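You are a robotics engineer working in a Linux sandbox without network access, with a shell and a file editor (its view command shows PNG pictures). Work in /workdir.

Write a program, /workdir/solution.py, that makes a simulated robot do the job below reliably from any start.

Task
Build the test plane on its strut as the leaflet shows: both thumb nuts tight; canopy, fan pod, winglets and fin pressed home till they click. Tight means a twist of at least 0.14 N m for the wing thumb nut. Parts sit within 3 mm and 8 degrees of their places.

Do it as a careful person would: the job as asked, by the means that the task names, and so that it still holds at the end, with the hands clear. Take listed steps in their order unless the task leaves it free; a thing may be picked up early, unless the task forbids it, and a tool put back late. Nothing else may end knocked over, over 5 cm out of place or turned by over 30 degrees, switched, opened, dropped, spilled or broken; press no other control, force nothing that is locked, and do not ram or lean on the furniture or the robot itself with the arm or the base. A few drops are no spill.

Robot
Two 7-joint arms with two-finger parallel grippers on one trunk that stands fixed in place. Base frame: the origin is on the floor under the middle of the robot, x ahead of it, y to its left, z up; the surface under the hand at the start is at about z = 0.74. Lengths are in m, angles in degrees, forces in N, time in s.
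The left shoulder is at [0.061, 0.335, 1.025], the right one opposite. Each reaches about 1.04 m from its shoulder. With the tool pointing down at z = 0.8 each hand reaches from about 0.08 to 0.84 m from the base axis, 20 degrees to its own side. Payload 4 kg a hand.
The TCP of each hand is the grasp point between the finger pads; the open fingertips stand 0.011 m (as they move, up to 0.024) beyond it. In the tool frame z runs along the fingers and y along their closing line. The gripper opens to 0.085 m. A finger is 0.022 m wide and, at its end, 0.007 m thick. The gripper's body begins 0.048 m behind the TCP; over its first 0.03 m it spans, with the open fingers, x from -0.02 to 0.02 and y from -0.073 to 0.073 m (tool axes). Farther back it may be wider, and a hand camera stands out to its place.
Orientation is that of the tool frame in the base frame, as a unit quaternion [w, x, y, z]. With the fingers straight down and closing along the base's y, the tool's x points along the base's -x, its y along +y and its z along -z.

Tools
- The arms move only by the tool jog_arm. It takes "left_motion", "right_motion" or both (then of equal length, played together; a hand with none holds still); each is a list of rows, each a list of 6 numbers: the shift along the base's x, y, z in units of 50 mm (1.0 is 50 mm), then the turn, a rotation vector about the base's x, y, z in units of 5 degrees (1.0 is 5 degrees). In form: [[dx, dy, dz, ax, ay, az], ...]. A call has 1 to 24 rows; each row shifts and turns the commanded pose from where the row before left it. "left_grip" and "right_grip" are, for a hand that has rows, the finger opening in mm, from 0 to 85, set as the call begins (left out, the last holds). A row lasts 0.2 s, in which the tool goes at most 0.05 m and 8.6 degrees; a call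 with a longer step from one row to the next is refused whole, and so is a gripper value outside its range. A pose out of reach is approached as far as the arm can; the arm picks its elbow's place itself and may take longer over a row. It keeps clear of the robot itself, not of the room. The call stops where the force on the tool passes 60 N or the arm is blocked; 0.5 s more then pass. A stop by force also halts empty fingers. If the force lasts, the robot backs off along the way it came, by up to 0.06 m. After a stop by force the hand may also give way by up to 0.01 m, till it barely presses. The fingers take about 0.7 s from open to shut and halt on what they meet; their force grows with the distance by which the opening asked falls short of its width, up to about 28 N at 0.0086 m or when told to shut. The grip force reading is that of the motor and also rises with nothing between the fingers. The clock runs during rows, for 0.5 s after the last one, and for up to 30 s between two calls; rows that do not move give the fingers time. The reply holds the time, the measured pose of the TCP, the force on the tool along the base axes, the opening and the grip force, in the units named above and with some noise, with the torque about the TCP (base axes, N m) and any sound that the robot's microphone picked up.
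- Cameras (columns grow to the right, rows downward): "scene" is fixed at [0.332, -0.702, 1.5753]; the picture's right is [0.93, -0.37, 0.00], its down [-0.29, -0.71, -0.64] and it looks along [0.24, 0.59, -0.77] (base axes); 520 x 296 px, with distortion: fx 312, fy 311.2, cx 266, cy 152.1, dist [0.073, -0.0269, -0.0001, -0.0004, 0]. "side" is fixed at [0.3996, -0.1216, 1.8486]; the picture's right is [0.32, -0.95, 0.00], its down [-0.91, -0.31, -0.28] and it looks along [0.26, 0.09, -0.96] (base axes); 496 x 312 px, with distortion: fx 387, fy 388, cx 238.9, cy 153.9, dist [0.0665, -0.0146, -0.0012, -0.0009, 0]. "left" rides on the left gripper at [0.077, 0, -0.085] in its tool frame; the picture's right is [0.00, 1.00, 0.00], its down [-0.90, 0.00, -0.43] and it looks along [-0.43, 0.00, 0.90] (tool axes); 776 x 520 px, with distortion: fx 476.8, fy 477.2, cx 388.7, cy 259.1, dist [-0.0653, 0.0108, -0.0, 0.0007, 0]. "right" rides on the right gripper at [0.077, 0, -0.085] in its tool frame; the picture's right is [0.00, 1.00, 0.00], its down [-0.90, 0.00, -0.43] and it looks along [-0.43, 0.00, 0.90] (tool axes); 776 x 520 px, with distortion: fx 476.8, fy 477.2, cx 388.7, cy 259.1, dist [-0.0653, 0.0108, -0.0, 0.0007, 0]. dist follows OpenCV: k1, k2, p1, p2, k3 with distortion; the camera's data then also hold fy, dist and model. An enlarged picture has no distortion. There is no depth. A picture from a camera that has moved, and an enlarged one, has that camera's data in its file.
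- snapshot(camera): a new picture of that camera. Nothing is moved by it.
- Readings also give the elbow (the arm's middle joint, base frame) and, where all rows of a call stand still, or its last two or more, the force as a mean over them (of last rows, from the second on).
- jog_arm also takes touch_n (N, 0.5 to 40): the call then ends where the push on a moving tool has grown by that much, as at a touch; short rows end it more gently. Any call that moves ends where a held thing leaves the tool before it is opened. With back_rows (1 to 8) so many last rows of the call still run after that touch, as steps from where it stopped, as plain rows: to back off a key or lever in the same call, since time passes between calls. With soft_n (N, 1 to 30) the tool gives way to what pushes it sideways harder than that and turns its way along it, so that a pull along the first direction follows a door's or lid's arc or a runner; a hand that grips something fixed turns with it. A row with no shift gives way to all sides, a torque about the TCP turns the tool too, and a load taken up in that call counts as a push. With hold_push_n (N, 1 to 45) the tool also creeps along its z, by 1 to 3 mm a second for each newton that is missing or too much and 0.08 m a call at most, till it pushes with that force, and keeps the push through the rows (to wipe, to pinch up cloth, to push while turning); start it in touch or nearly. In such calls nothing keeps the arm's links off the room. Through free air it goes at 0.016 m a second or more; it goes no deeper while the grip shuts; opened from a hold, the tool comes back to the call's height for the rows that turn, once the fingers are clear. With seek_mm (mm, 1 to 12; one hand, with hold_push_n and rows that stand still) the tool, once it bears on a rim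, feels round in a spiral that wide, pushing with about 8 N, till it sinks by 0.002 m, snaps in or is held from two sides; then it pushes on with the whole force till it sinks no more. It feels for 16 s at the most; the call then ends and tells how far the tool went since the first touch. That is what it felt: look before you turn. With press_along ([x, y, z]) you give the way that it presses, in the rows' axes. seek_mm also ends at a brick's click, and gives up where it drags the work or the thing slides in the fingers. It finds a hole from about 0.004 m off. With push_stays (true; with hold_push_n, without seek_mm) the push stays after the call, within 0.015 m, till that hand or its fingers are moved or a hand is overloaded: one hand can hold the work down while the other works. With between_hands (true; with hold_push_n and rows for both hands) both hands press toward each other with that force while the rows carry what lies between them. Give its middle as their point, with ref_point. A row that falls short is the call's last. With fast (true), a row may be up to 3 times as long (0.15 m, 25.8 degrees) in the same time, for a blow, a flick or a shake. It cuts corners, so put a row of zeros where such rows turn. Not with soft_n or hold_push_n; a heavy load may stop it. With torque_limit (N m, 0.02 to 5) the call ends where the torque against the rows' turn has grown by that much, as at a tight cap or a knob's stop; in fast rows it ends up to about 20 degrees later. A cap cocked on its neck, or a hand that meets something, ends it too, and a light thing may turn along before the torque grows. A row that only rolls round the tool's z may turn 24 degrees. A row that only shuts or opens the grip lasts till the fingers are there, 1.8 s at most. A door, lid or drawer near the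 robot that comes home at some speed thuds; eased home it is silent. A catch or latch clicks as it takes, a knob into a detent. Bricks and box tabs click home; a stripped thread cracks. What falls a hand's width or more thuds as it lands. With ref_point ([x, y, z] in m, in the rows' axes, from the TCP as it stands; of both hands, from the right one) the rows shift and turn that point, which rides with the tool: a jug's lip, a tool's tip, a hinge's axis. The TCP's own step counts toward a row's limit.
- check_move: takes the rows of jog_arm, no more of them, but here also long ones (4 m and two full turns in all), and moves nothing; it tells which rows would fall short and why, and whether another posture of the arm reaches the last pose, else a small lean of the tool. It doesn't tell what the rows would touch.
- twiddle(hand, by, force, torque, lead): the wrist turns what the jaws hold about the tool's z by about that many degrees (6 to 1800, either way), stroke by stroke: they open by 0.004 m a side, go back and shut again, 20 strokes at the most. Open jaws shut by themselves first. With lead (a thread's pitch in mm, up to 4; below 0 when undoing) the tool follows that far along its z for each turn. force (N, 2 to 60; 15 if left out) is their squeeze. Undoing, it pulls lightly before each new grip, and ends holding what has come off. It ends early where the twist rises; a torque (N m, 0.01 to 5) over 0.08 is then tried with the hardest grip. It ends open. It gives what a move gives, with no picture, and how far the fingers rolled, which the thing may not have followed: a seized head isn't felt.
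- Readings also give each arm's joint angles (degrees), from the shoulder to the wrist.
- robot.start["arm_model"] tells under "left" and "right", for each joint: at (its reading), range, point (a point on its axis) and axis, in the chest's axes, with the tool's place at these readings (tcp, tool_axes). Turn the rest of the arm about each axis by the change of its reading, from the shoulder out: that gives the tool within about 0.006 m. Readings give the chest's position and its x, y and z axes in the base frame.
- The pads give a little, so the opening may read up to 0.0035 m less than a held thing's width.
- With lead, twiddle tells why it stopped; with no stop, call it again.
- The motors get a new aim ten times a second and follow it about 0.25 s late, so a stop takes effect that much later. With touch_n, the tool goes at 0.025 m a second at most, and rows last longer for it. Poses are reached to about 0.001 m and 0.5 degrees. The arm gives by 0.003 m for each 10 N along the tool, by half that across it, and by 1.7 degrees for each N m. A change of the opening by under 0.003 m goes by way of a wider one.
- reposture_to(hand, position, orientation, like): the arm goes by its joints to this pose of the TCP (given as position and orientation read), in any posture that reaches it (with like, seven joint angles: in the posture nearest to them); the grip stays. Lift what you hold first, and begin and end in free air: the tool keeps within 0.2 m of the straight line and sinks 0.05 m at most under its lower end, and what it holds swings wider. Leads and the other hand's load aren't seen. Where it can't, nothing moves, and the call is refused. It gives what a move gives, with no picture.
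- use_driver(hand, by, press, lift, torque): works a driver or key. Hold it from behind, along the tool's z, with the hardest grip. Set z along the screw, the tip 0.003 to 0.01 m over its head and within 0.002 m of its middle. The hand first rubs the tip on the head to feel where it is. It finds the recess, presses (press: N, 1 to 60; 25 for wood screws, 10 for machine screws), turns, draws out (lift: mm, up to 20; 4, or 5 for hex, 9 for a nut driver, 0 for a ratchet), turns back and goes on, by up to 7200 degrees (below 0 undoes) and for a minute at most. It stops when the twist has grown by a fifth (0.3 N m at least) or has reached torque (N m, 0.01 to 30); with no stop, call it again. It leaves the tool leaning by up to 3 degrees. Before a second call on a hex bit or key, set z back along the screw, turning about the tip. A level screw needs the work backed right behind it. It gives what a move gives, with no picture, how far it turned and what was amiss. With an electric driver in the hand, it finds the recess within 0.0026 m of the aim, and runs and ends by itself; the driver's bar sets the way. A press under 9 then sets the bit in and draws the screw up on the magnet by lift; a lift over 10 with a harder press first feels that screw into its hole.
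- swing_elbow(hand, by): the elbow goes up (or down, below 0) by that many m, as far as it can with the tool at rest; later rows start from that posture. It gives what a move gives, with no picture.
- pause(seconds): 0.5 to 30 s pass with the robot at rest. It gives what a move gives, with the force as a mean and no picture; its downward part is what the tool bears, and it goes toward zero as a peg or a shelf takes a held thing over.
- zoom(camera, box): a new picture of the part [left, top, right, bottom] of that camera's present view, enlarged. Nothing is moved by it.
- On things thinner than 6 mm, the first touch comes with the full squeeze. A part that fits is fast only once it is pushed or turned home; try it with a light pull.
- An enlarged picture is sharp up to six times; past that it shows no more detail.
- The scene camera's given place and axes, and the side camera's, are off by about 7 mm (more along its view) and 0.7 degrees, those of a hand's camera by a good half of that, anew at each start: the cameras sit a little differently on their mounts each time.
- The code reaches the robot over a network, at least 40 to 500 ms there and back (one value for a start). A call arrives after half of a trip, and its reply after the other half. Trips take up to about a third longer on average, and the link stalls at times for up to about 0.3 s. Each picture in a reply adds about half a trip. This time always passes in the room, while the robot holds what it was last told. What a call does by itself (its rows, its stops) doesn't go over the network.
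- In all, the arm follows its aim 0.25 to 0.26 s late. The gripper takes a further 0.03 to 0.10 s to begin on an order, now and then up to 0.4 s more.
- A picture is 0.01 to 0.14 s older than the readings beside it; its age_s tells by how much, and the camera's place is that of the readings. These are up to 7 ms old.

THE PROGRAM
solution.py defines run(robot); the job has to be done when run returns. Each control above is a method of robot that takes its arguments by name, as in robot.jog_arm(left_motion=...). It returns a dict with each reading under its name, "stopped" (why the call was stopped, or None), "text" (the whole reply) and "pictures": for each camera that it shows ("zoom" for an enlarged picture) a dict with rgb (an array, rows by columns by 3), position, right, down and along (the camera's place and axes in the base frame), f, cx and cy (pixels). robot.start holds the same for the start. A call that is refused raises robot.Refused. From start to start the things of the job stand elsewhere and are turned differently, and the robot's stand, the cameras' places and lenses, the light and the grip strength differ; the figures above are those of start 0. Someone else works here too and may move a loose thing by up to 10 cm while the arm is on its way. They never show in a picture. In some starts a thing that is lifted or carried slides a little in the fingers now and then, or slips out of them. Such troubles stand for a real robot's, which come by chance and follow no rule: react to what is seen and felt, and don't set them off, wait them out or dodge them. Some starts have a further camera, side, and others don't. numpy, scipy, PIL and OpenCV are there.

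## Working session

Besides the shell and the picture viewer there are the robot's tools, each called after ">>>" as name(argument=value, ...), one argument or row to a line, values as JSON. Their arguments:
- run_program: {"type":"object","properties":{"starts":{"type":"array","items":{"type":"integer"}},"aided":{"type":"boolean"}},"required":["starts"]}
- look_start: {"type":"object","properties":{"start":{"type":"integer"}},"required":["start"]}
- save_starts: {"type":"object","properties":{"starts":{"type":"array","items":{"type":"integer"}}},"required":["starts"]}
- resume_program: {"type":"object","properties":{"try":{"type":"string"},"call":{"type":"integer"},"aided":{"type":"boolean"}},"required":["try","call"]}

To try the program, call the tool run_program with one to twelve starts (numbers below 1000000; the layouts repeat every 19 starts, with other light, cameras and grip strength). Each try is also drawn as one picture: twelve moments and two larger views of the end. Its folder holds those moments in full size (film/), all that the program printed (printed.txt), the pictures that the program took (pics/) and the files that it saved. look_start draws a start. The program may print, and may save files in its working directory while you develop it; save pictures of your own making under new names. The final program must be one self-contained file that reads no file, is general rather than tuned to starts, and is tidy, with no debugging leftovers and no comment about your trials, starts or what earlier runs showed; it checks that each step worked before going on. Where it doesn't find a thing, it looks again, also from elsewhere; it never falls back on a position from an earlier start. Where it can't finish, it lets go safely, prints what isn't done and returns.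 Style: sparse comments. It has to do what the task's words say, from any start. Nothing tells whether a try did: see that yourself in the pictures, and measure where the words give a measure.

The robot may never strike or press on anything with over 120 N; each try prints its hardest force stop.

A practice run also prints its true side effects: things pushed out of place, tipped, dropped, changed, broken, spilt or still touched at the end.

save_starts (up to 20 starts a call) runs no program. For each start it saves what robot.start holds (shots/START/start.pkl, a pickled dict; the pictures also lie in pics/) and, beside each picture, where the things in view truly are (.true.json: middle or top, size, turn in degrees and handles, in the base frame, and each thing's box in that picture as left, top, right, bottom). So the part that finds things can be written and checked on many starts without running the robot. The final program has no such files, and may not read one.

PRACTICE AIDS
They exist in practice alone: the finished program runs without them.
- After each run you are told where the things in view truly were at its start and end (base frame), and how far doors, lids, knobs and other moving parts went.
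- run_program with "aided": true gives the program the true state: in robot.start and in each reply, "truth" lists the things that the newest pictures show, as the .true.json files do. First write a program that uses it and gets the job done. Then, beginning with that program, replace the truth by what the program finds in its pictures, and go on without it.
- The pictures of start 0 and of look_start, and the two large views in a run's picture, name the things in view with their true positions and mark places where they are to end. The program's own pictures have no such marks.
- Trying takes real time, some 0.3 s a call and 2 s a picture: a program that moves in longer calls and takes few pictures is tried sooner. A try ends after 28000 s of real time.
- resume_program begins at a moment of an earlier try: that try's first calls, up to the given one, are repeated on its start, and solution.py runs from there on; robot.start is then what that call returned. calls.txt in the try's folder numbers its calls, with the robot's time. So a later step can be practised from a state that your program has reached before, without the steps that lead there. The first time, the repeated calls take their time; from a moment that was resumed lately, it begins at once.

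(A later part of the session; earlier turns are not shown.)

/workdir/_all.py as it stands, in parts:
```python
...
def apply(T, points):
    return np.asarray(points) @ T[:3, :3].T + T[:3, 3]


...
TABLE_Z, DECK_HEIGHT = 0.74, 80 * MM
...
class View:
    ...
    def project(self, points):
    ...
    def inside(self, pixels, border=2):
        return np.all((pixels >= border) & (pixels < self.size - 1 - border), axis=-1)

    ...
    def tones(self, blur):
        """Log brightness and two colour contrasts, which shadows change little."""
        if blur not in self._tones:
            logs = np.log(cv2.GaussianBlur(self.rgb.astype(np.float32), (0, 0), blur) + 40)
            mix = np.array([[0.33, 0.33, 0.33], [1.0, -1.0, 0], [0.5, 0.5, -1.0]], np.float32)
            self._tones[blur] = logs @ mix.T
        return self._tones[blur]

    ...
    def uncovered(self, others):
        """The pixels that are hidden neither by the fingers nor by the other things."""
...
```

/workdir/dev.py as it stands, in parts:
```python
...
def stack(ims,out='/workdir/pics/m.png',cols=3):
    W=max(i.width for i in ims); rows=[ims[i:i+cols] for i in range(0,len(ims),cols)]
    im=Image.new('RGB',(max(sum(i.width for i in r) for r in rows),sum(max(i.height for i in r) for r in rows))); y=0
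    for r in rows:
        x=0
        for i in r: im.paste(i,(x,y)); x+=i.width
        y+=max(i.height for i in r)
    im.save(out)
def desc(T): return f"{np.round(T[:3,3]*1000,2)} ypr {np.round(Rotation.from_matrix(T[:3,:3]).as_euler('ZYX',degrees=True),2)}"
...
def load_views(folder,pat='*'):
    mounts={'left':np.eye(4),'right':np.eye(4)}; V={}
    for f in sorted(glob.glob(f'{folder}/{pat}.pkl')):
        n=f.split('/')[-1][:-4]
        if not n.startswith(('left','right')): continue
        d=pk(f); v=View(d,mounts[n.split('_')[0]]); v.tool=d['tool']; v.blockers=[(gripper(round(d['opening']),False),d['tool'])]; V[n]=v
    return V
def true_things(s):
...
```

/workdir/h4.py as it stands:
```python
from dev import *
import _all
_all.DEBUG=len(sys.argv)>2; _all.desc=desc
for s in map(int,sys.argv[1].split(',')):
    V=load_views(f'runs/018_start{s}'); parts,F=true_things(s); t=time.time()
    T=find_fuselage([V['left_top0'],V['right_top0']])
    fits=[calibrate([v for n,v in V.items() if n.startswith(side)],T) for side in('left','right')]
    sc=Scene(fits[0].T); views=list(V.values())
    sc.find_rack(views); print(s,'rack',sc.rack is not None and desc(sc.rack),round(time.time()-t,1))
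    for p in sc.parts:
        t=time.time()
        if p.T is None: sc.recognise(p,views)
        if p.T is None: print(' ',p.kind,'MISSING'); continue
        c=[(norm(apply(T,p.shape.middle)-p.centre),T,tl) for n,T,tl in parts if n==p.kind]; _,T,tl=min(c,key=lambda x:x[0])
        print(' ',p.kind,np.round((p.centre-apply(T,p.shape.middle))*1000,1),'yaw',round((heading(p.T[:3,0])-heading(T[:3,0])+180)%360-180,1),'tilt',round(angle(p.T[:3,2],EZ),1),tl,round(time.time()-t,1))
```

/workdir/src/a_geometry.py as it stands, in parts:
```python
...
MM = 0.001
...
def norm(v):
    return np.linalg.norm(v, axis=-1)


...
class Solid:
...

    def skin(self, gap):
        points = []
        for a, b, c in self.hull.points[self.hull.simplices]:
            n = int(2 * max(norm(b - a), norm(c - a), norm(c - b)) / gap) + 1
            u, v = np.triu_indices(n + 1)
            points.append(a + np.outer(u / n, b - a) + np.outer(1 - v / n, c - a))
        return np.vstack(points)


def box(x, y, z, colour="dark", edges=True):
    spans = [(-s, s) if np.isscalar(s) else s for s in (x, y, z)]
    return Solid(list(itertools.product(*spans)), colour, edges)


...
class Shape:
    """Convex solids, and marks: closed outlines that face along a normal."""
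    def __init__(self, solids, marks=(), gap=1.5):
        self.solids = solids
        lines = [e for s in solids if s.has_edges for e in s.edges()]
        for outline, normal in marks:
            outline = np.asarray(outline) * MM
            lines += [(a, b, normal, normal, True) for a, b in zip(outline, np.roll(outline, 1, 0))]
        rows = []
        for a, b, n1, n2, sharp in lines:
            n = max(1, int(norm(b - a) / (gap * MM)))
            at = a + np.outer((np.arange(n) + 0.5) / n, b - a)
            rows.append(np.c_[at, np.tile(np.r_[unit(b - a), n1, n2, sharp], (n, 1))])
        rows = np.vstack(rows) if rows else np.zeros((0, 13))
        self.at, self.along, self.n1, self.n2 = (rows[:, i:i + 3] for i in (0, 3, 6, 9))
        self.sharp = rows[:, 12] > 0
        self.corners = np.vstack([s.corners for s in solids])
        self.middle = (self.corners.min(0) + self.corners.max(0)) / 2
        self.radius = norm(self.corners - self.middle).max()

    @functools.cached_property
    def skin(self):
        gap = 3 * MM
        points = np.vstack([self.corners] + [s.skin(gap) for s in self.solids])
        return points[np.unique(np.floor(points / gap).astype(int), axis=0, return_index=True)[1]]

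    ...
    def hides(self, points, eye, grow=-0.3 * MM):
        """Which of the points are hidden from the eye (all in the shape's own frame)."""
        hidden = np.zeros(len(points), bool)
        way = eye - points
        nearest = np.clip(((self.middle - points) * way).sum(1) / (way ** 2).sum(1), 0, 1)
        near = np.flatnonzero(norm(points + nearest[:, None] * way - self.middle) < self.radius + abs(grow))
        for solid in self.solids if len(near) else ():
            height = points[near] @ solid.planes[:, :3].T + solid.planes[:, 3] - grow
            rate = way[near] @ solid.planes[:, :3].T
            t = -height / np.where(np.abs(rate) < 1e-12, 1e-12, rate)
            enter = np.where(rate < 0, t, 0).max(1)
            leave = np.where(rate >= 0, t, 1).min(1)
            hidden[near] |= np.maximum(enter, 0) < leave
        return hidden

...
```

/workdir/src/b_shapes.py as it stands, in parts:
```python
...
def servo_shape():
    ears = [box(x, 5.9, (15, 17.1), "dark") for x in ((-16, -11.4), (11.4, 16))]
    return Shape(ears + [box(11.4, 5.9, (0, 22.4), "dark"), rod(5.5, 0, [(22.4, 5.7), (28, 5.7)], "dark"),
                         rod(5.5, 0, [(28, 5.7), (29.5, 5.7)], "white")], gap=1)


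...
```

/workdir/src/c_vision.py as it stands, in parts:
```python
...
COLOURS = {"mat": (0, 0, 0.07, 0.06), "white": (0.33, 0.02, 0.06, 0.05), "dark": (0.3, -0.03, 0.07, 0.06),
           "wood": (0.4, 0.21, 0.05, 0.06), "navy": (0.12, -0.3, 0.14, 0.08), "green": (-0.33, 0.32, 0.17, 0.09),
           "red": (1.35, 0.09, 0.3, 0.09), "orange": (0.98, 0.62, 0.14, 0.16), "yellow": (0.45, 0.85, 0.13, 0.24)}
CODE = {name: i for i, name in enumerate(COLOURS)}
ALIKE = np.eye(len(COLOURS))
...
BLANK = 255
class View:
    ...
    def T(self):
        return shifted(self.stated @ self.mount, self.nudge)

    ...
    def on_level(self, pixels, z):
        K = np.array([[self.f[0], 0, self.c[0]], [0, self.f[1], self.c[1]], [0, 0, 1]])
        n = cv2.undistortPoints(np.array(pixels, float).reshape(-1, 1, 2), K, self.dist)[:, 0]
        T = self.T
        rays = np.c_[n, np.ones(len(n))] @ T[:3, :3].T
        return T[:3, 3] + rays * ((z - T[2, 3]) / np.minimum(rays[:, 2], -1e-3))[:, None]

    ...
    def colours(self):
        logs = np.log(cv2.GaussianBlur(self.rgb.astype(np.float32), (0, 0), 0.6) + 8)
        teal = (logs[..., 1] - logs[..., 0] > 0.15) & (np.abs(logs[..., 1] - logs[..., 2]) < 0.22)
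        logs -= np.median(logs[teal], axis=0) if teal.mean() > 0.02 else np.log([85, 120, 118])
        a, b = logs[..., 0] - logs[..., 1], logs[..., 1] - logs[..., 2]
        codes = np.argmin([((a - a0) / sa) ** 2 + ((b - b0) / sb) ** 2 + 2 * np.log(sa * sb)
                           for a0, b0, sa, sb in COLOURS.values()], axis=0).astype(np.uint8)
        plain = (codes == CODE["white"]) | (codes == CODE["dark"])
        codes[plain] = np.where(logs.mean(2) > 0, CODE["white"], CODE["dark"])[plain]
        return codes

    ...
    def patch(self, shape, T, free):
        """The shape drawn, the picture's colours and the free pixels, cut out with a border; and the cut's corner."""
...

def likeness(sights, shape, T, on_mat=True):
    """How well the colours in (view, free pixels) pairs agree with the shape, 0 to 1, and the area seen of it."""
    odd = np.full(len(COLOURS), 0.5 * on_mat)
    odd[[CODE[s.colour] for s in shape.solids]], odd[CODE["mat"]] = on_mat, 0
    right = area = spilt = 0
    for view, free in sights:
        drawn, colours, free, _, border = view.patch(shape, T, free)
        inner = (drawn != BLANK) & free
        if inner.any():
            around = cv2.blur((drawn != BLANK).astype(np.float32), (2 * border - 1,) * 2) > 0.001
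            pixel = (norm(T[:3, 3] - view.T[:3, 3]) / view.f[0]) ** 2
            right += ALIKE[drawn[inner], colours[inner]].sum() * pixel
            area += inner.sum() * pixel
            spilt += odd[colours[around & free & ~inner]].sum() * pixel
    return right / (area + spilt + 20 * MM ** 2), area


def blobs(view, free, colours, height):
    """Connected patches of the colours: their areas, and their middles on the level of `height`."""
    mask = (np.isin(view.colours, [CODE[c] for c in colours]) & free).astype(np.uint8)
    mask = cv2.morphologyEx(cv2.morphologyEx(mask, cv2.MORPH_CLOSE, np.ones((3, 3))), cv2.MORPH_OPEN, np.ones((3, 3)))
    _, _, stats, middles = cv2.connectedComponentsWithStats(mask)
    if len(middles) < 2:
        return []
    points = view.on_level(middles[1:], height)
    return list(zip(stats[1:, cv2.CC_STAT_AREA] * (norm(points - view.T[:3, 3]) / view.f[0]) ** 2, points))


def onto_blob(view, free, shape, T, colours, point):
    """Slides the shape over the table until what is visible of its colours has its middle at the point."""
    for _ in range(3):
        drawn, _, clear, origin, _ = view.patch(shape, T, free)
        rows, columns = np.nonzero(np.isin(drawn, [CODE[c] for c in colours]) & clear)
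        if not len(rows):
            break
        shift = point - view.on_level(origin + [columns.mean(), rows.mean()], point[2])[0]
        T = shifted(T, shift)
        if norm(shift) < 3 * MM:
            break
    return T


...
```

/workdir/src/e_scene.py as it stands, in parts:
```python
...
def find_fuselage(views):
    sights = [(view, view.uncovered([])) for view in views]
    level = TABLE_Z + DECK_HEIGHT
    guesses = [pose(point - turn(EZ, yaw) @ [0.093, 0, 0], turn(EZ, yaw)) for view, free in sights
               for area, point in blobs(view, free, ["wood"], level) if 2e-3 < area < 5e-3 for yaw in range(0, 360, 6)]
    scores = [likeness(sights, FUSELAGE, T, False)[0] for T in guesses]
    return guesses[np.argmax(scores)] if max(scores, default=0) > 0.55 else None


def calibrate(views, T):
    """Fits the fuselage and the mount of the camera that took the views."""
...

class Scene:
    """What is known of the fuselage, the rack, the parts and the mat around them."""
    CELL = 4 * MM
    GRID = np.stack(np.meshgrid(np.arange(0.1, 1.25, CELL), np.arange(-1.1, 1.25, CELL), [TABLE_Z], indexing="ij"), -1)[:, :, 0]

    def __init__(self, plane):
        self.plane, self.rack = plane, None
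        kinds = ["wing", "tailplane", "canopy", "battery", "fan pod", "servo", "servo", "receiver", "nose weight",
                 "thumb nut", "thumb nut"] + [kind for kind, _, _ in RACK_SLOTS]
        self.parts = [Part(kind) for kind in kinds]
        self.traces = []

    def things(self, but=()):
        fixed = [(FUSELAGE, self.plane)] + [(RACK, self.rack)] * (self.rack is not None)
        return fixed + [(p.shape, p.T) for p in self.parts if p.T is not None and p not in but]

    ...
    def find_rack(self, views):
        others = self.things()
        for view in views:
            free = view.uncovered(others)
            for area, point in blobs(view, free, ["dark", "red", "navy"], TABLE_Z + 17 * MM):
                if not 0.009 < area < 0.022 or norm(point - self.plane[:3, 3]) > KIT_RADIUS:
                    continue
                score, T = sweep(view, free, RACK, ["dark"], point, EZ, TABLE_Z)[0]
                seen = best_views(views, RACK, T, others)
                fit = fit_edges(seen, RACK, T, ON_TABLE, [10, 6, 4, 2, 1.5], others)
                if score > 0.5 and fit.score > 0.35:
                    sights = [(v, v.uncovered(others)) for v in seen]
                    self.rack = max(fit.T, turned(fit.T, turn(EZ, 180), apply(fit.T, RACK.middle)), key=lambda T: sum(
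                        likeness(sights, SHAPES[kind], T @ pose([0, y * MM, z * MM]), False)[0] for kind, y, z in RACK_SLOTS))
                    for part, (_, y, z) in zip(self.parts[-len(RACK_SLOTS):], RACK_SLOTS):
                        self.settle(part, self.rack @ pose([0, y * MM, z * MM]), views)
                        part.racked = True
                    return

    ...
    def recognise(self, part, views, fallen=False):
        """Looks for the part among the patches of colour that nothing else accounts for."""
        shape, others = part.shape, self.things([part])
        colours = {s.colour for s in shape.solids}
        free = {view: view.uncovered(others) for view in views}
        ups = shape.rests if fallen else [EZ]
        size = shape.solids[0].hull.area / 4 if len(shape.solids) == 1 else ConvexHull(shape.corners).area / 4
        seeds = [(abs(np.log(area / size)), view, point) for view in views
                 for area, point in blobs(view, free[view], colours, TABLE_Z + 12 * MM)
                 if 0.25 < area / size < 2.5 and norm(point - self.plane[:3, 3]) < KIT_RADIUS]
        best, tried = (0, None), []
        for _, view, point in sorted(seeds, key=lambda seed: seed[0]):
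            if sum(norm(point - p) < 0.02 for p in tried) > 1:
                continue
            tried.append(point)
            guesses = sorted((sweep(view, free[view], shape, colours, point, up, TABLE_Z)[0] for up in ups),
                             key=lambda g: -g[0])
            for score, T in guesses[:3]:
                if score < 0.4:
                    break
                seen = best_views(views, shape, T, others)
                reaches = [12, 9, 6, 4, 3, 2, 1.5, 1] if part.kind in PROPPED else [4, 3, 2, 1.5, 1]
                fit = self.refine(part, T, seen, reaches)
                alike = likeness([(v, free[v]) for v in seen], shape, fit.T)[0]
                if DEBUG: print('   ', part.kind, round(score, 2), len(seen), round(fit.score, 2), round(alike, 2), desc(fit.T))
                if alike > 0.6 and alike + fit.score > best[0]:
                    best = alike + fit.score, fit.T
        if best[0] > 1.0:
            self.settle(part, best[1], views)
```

View /workdir/pics/m.png

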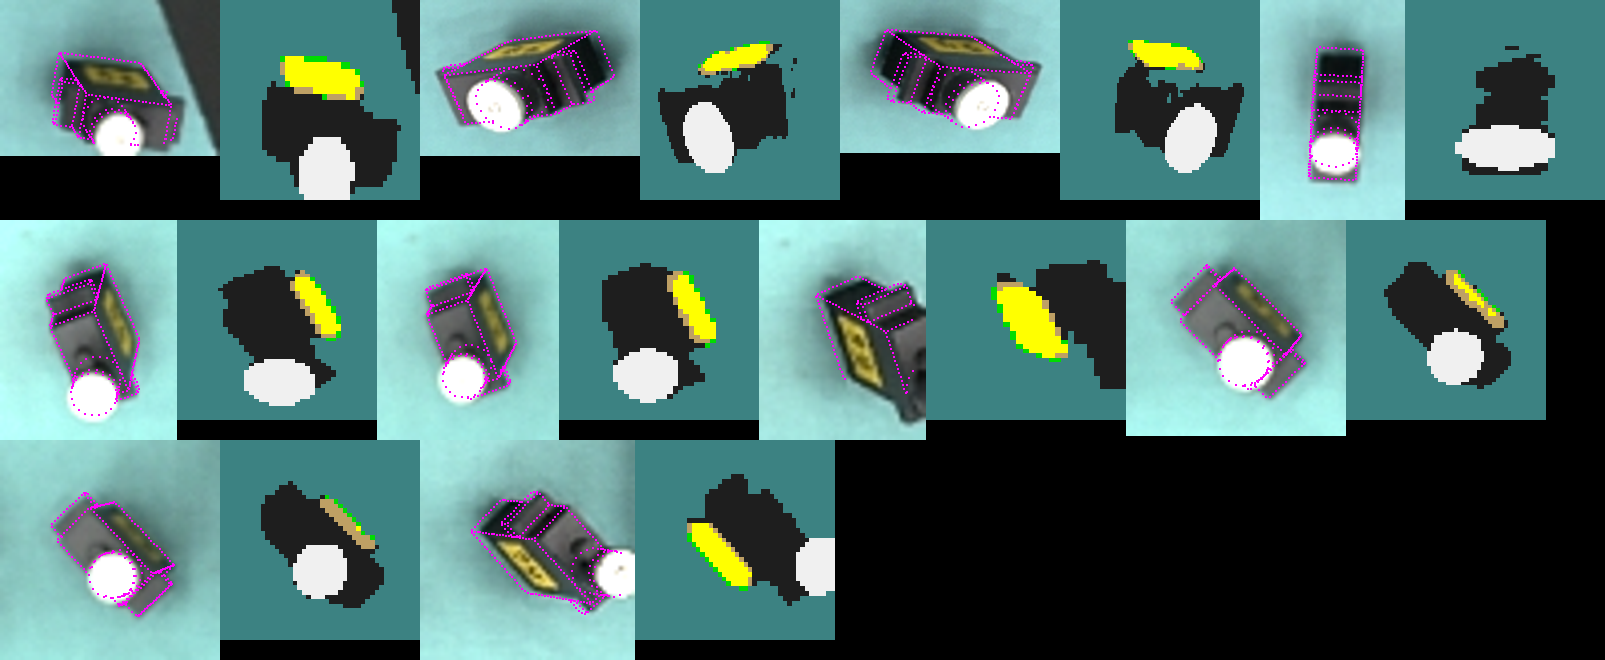

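```bash
cd /workdir && python3 - <<'E'
p='src/a_geometry.py'; s=open(p).read()
a=s.index("        nearest = np.clip(((self.middle"); b=s.index("            height = points[near]")
s=s[:a]+'''        to = self.centres[:, None] - points
        nearest = np.clip((to * way).sum(2) / (way ** 2).sum(1), 0, 1)
        passing = norm(nearest[..., None] * way - to) < self.radii[:, None] + abs(grow)
        for i in np.flatnonzero(passing.any(1)):
            solid, near = self.solids[i], np.flatnonzero(passing[i] & ~hidden)
'''+s[b:]
s=s.replace('''        self.radius = norm(self.corners - self.middle).max()
''','''        self.radius = norm(self.corners - self.middle).max()
        self.centres = np.array([(s.corners.min(0) + s.corners.max(0)) / 2 for s in solids])
        self.radii = np.array([norm(s.corners - c).max() for s, c in zip(solids, self.centres)])
''')
s=s.replace("    return np.linalg.norm(v, axis=-1)","    return np.sqrt(np.einsum(\"...i,...i\", v, v))")
a=s.index("    def skin(self, gap):"); b=s.index("def box(")
s=s[:a]+'''    def skin(self, gap):
        points = []
        for face in self.hull.points[self.hull.simplices]:
            sides = norm(face - np.roll(face, 1, 0))
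            a, b, c = np.roll(face, 2 - sides.argmin(), 0)
            u, v = np.meshgrid(*(np.linspace(0, 1, int(1.5 * side / gap) + 2) for side in (sides.max(), sides.min())))
            points.append(a + np.outer(u, b - a) + np.outer(u * v, c - b))
        return np.vstack(points)


'''+s[b:]
s=s.replace("        return points[np.unique(np.floor(points / gap).astype(int), axis=0, return_index=True)[1]]","        return points[np.unique(np.floor(points / gap) @ [1, 1e3, 1e6], return_index=True)[1]]")
open(p,'w').write(s)
p='src/b_shapes.py'; s=open(p).read()
s=s.replace('''    return Shape(ears + [box(11.4''','''    labels = [box(8, y, (4, 11), "yellow", False) for y in ((-5.9, -5.8), (5.8, 5.9))]
    return Shape(ears + labels + [box(11.4''')
open(p,'w').write(s)
p='src/c_vision.py'; s=open(p).read()
s=s.replace('''        plain = (codes == CODE["white"]) | (codes == CODE["dark"])
        codes[plain] = np.where(logs.mean(2) > 0, CODE["white"], CODE["dark"])[plain]
''','''        light = logs.mean(2)
        plain = (codes == CODE["white"]) | (codes == CODE["dark"]) | ((codes == CODE["mat"]) & (light < -1.15))
        codes[plain] = np.where(light > 0, CODE["white"], CODE["dark"])[plain]
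''')
a=s.index("def likeness"); b=s.index("def onto_blob")
s=s[:a]+'''def likeness(sights, shape, T, on_mat=True):
    """How well the colours in (view, free pixels) pairs agree with the shape, 0 to 1, and the area seen of it."""
    odd = np.full(len(COLOURS), 0.5 * on_mat)
    odd[[CODE[s.colour] for s in shape.solids]], odd[CODE["mat"]] = on_mat, 0
    right, area, spilt = np.zeros(len(COLOURS)), np.zeros(len(COLOURS)), 0
    for view, free in sights:
        drawn, colours, free, _, border = view.patch(shape, T, free)
        inner = (drawn != BLANK) & free
        if inner.any():
            around = cv2.blur((drawn != BLANK).astype(np.float32), (2 * border - 1,) * 2) > 0.001
            pixel = (norm(T[:3, 3] - view.T[:3, 3]) / view.f[0]) ** 2
            right += np.bincount(drawn[inner], ALIKE[drawn[inner], colours[inner]], len(COLOURS)) * pixel
            area += np.bincount(drawn[inner], None, len(COLOURS)) * pixel
            spilt += odd[colours[around & free & ~inner]].sum() * pixel
    worst = np.min((right + 15 * MM ** 2) / (0.4 * area + 15 * MM ** 2), initial=1)
    return worst * right.sum() / (area.sum() + spilt + 20 * MM ** 2), area.sum()


def blobs(view, free, colours, height, on_mat=True):
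    """Connected patches of the colours: their areas, and their middles on the level of `height`."""
    mask = (np.isin(view.colours, [CODE[c] for c in colours]) & free).astype(np.uint8)
    mask = cv2.morphologyEx(cv2.morphologyEx(mask, cv2.MORPH_CLOSE, np.ones((3, 3))), cv2.MORPH_OPEN, np.ones((3, 3)))
    count, labels, stats, middles = cv2.connectedComponentsWithStats(mask)
    rim = cv2.dilate(labels.astype(np.float32), np.ones((9, 9))).astype(int) * (free & (labels == 0))
    green = np.bincount(rim[view.colours == CODE["mat"]], None, count) / (np.bincount(rim.ravel(), None, count) + 1)
    points = view.on_level(middles.clip(0, view.size), height)
    areas = stats[:, cv2.CC_STAT_AREA] * (norm(points - view.T[:3, 3]) / view.f[0]) ** 2
    return [(areas[i], points[i]) for i in range(1, count) if green[i] > 0.45 or not on_mat]


'''+s[b:]
open(p,'w').write(s)
p='src/e_scene.py'; s=open(p).read()
s=s.replace('blobs(view, free, ["wood"], level) if','blobs(view, free, ["wood"], level, False) if')
s=s.replace("        size = shape.solids[0].hull.area / 4 if len(shape.solids) == 1 else ConvexHull(shape.corners).area / 4","        size = ConvexHull(shape.corners).area / 4")
s=s.replace("if not 0.009 < area < 0.022","if not 0.0095 < area < 0.02")
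open(p,'w').write(s)
E
export OMP_NUM_THREADS=1; python3 h4.py 2,5,8,12
```

```text
2 rack [584.59 164.56 740.61] ypr [90.18  0.   -0.  ] 10.2
  wing [-0.4 -0.7 -0.3] yaw 0.1 tilt 0.1 0 12.6
  tailplane [-0.9 -2.3  1.1] yaw 0.2 tilt 34.7 34 1.4
  canopy [ 0.6 -0.9 -1.4] yaw -0.7 tilt 0.0 0 0.6
  battery [-0.4 -0.4 -0.1] yaw 0.5 tilt 0.0 0 0.5
  fan pod [-0.9 -1.2  0.3] yaw 1.4 tilt 0.0 0 1.0
  servo [-1.1 -1.7 -0.1] yaw -0.2 tilt 0.0 0 3.8
  servo [-1.5 -1.5 -0.3] yaw -1.5 tilt 0.0 0 3.7
  receiver [-0.4 -0.3 -0.1] yaw -178.6 tilt 0.0 0 0.3
  nose weight [-0.   0.1 -0.1] yaw -179.5 tilt 0.0 0 0.5
  thumb nut [ 0.3 -1.4 -0.2] yaw 37.4 tilt 0.0 0 0.8
  thumb nut [-0.2 -0.8 -0.2] yaw 22.0 tilt 0.0 0 0.4
  fin [-0.4 -0.4  0.7] yaw 0.2 tilt 0.0 0 0.0
  winglet [-0.9  0.2  0.7] yaw 0.2 tilt 0.0 0 0.0
  winglet [-0.4  0.3  0.7] yaw 0.2 tilt 0.0 0 0.0
  aerial [-0.4 -0.   0.6] yaw 0.2 tilt 0.0 0 0.0
5 rack [ 634.83 -184.69  740.36] ypr [90.06 -0.    0.  ] 7.4
  wing [-1.3  1.2  0.9] yaw 0.1 tilt 18.6 21 7.0
  tailplane [-1.6  0.3  1.1] yaw 0.4 tilt 0.4 0 1.5
  canopy [-1.4  0.2 -1.3] yaw -0.1 tilt 0.0 0 1.0
  battery [-1. -0. -0.] yaw 0.5 tilt 0.0 0 0.8
  fan pod [0.2 0.5 0.2] yaw 0.2 tilt 0.0 0 1.5
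  servo [-0.6  0.  -0.2] yaw -0.0 tilt 0.0 0 3.7
  servo [-0.2  0.1 -0.1] yaw 0.7 tilt 0.0 0 2.8
  receiver [-0.3  0.7  0.1] yaw 0.2 tilt 0.0 0 0.3
  nose weight [-1.   0.4  0. ] yaw -178.6 tilt 0.0 0 0.3
  thumb nut [ 3.140e+02  3.568e+02 -2.000e-01] yaw -6.5 tilt 0.0 0 0.4
  thumb nut [-0.2  0.  -0.2] yaw -6.6 tilt 0.0 0 0.2
  fin [-0.2  0.3  0.4] yaw 0.1 tilt 0.0 0 0.0
  winglet [-0.7  1.8  0.4] yaw 0.1 tilt 0.0 0 0.0
  winglet [-0.2  1.9  0.4] yaw 0.1 tilt 0.0 0 0.0
  aerial [-0.2  0.4  0.4] yaw 0.1 tilt 0.0 0 0.0
8 rack [ 584.4  -236.04  740.59] ypr [90.04 -0.   -0.  ] 3.7
  wing [ 0.6 -0.9 -0.9] yaw 0.2 tilt 3.2 3 10.0
  tailplane [ 0.6  0.  -0.8] yaw 0.3 tilt 24.0 23 1.7
  canopy [-1.6 -0.3 -1.2] yaw 179.6 tilt 0.0 0 1.2
  battery [-1.7 -2.3 -0.3] yaw 179.5 tilt 0.0 0 0.6
  fan pod [-0.6 -0.9  0.2] yaw -1.3 tilt 0.0 0 1.7
  servo [-1.2 -1.7 -0.2] yaw -0.6 tilt 0.0 0 3.3
  servo [-1.7 -1.8 -0.3] yaw 1.5 tilt 0.0 0 2.6
  receiver [-1.7 -1.8 -0.2] yaw 179.5 tilt 0.0 0 0.4
  nose weight [ 1.8 -2.4  0.1] yaw -178.8 tilt 0.0 0 0.5
  thumb nut [-1.4 -1.8 -0.2] yaw 76.2 tilt 0.0 0 0.8
  thumb nut [-1.2 -0.9 -0.2] yaw 84.6 tilt 0.0 0 0.6
  fin [-0.6 -1.   0.6] yaw 0.0 tilt 0.0 0 0.0
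  winglet [-1.1 -0.6  0.6] yaw 0.0 tilt 0.0 0 0.0
  winglet [-0.6 -0.5  0.6] yaw 0.0 tilt 0.0 0 0.0
  aerial [-0.6 -1.   0.6] yaw 0.0 tilt 0.0 0 0.0
12 rack [ 634.99 -185.08  740.95] ypr [89.92 -0.    0.  ] 7.4
  wing [-0.6 -0.1 -0.3] yaw -0.3 tilt 0.4 0 8.5
  tailplane [ 0.4  0.3 -2.2] yaw -1.3 tilt 12.9 11 0.7
  canopy [ 0.1  0.2 -0.9] yaw 0.4 tilt 0.0 0 0.6
  battery [ 0.3 -0.9 -0.2] yaw 179.3 tilt 0.0 0 0.4
  fan pod [-0.6 -0.1  0.2] yaw -1.6 tilt 0.0 0 1.1
  servo [-1.   0.6 -0.2] yaw -0.4 tilt 0.0 0 2.7
  servo [-0.5 -0.5  0.1] yaw 0.3 tilt 0.0 0 2.2
  receiver [-0.7 -0.3 -0.2] yaw 0.7 tilt 0.0 0 0.3
  nose weight [ 0.9 -0.8  0.1] yaw -0.5 tilt 0.0 0 0.3
  thumb nut [ 0.3 -0.2 -0.2] yaw -107.0 tilt 0.0 0 0.5
  thumb nut [-0.7 -0.6 -0.1] yaw -24.3 tilt 0.0 0 0.3
  fin [-0.  -0.1  1. ] yaw -0.1 tilt 0.0 0 0.0
  winglet [-0.5  1.3  1. ] yaw -0.1 tilt 0.0 0 0.0
  winglet [-0.   1.3  1. ] yaw -0.1 tilt 0.0 0 0.0
  aerial [-0.  -0.3  1. ] yaw -0.1 tilt 0.0 0 0.0
```

```bash
cd /workdir && python3 - <<'E'
p='src/e_scene.py'; s=open(p).read()
s=s.replace('''    CELL = 4 * MM
    GRID = np.stack(np.meshgrid(np.arange(0.1, 1.25, CELL), np.arange(-1.1, 1.25, CELL), [TABLE_Z], indexing="ij"), -1)[:, :, 0]
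''','')
s=s.replace('''class Scene:''','''class Floor:
    """Where bare mat was seen, and how high the unknown things beside it may be."""
    CELL, CORNER, SIZE = 4 * MM, np.array([0.1, -1.1]), (290, 600)

    def __init__(self, views, known):
        cells = np.moveaxis(np.indices(self.SIZE), 0, -1) * self.CELL + self.CORNER
        self.points = np.dstack([cells, np.full(self.SIZE, TABLE_Z)])
        self.bare, taken = np.zeros((2,) + self.SIZE, bool)
        for view in views:
            pixels = view.project(self.points)
            seen = view.inside(pixels) & (norm(self.points - view.T[:3, 3]) < 0.9)
            x, y = pixels[seen].round().astype(int).T
            mat = view.colours == CODE["mat"]
            light = view.tones(0.7)[..., 0]
            sure = mat & (light > np.median(light[mat]) - 0.35) if mat.any() else mat
            self.bare[seen] |= cv2.erode(sure.astype(np.uint8), np.ones((3, 3)))[y, x] > 0
            taken[seen] |= (view.uncovered(known) & ~mat)[y, x]
        taken = cv2.morphologyEx((taken & ~self.bare).astype(np.uint8), cv2.MORPH_OPEN, np.ones((2, 2))) > 0
        self.raise_over(taken)

    def raise_over(self, taken):
        # A thing may rise away from the robot as steeply as the leaflet does; past the mat's ends there may be a wall.
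        depth = np.cumsum(taken, 0)
        depth -= np.maximum.accumulate(depth * self.bare, 0)
        height = taken * (16 * MM + 1.45 * self.CELL * np.maximum(depth - 4, 0)) * (np.cumsum(self.bare, 0) > 0)
        height[:, self.bare.sum(0) < 10] = 1
        self.top = TABLE_Z + cv2.dilate(height, np.ones((3, 3)))

    def cell(self, points):
        index = np.clip(np.round((points[..., :2] - self.CORNER) / self.CELL), 0, np.array(self.SIZE) - 1).astype(int)
        return index[..., 0], index[..., 1]

    def gap_under(self, points):
        return (points[:, 2] - self.top[self.cell(points)]).min()

    def room(self, things):
        """For each cell, the distance to the nearest that is not bare mat."""
        bare = (self.bare & (self.top <= TABLE_Z)).astype(np.uint8)
        for shape, T in things:
            for solid in shape.solids:
                cv2.fillConvexPoly(bare, cv2.convexHull(np.c_[self.cell(apply(T, solid.corners))[::-1]].astype(np.int32)), 0)
        return cv2.distanceTransform(bare, cv2.DIST_L2, 5) * self.CELL


class Scene:''')
s=s.replace("        self.traces = []\n","        self.traces, self.floor = [], None\n")
s=s.replace('''                    best = alike + fit.score, fit.T
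''','''                    best = alike + fit.score, fit.T
            if best[0] > 1.4:
                break
''')
s=s.replace("                if DEBUG: print('   ', part.kind, round(score, 2), len(seen), round(fit.score, 2), round(alike, 2), desc(fit.T))\n","")
open(p,'w').write(s)
E
cat > h6.py <<'E'
from dev import *
ims=[]
for s in (2,5,8,12):
    V=load_views(f'runs/018_start{s}'); parts,F=true_things(s); t=time.time()
    T=find_fuselage([V['left_top0'],V['right_top0']])
    fits=[calibrate([v for n,v in V.items() if n.startswith(side)],T) for side in('left','right')]
    sc=Scene(fits[0].T); views=list(V.values())
    sc.find_rack(views)
    for p in sc.parts:
        if p.T is None: sc.recognise(p,views)
    print(time.time()-t); t=time.time()
    fl=Floor(views,sc.things()); print('floor',time.time()-t)
    im=np.zeros(fl.SIZE+(3,),np.uint8); im[fl.bare]=(60,140,140); h=fl.top-TABLE_Z
    im[h>0]=np.c_[np.clip(100+h*1500,0,255)[h>0],np.zeros((h>0).sum()),np.clip(h*500,0,255)[h>0]]
    im[fl.room(sc.things())>0.07]=(80,200,100)
    ims.append(Image.fromarray(im[::-1,::-1]).resize((900,435),0))
stack(ims,cols=2)
E
OMP_NUM_THREADS=1 python3 h6.py
```

```text
15.864075899124146
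floor 0.30561065673828125
12.685736417770386
floor 0.2994241714477539
11.589835166931152
floor 0.3322606086730957
12.899586915969849
floor 0.2923715114593506
```

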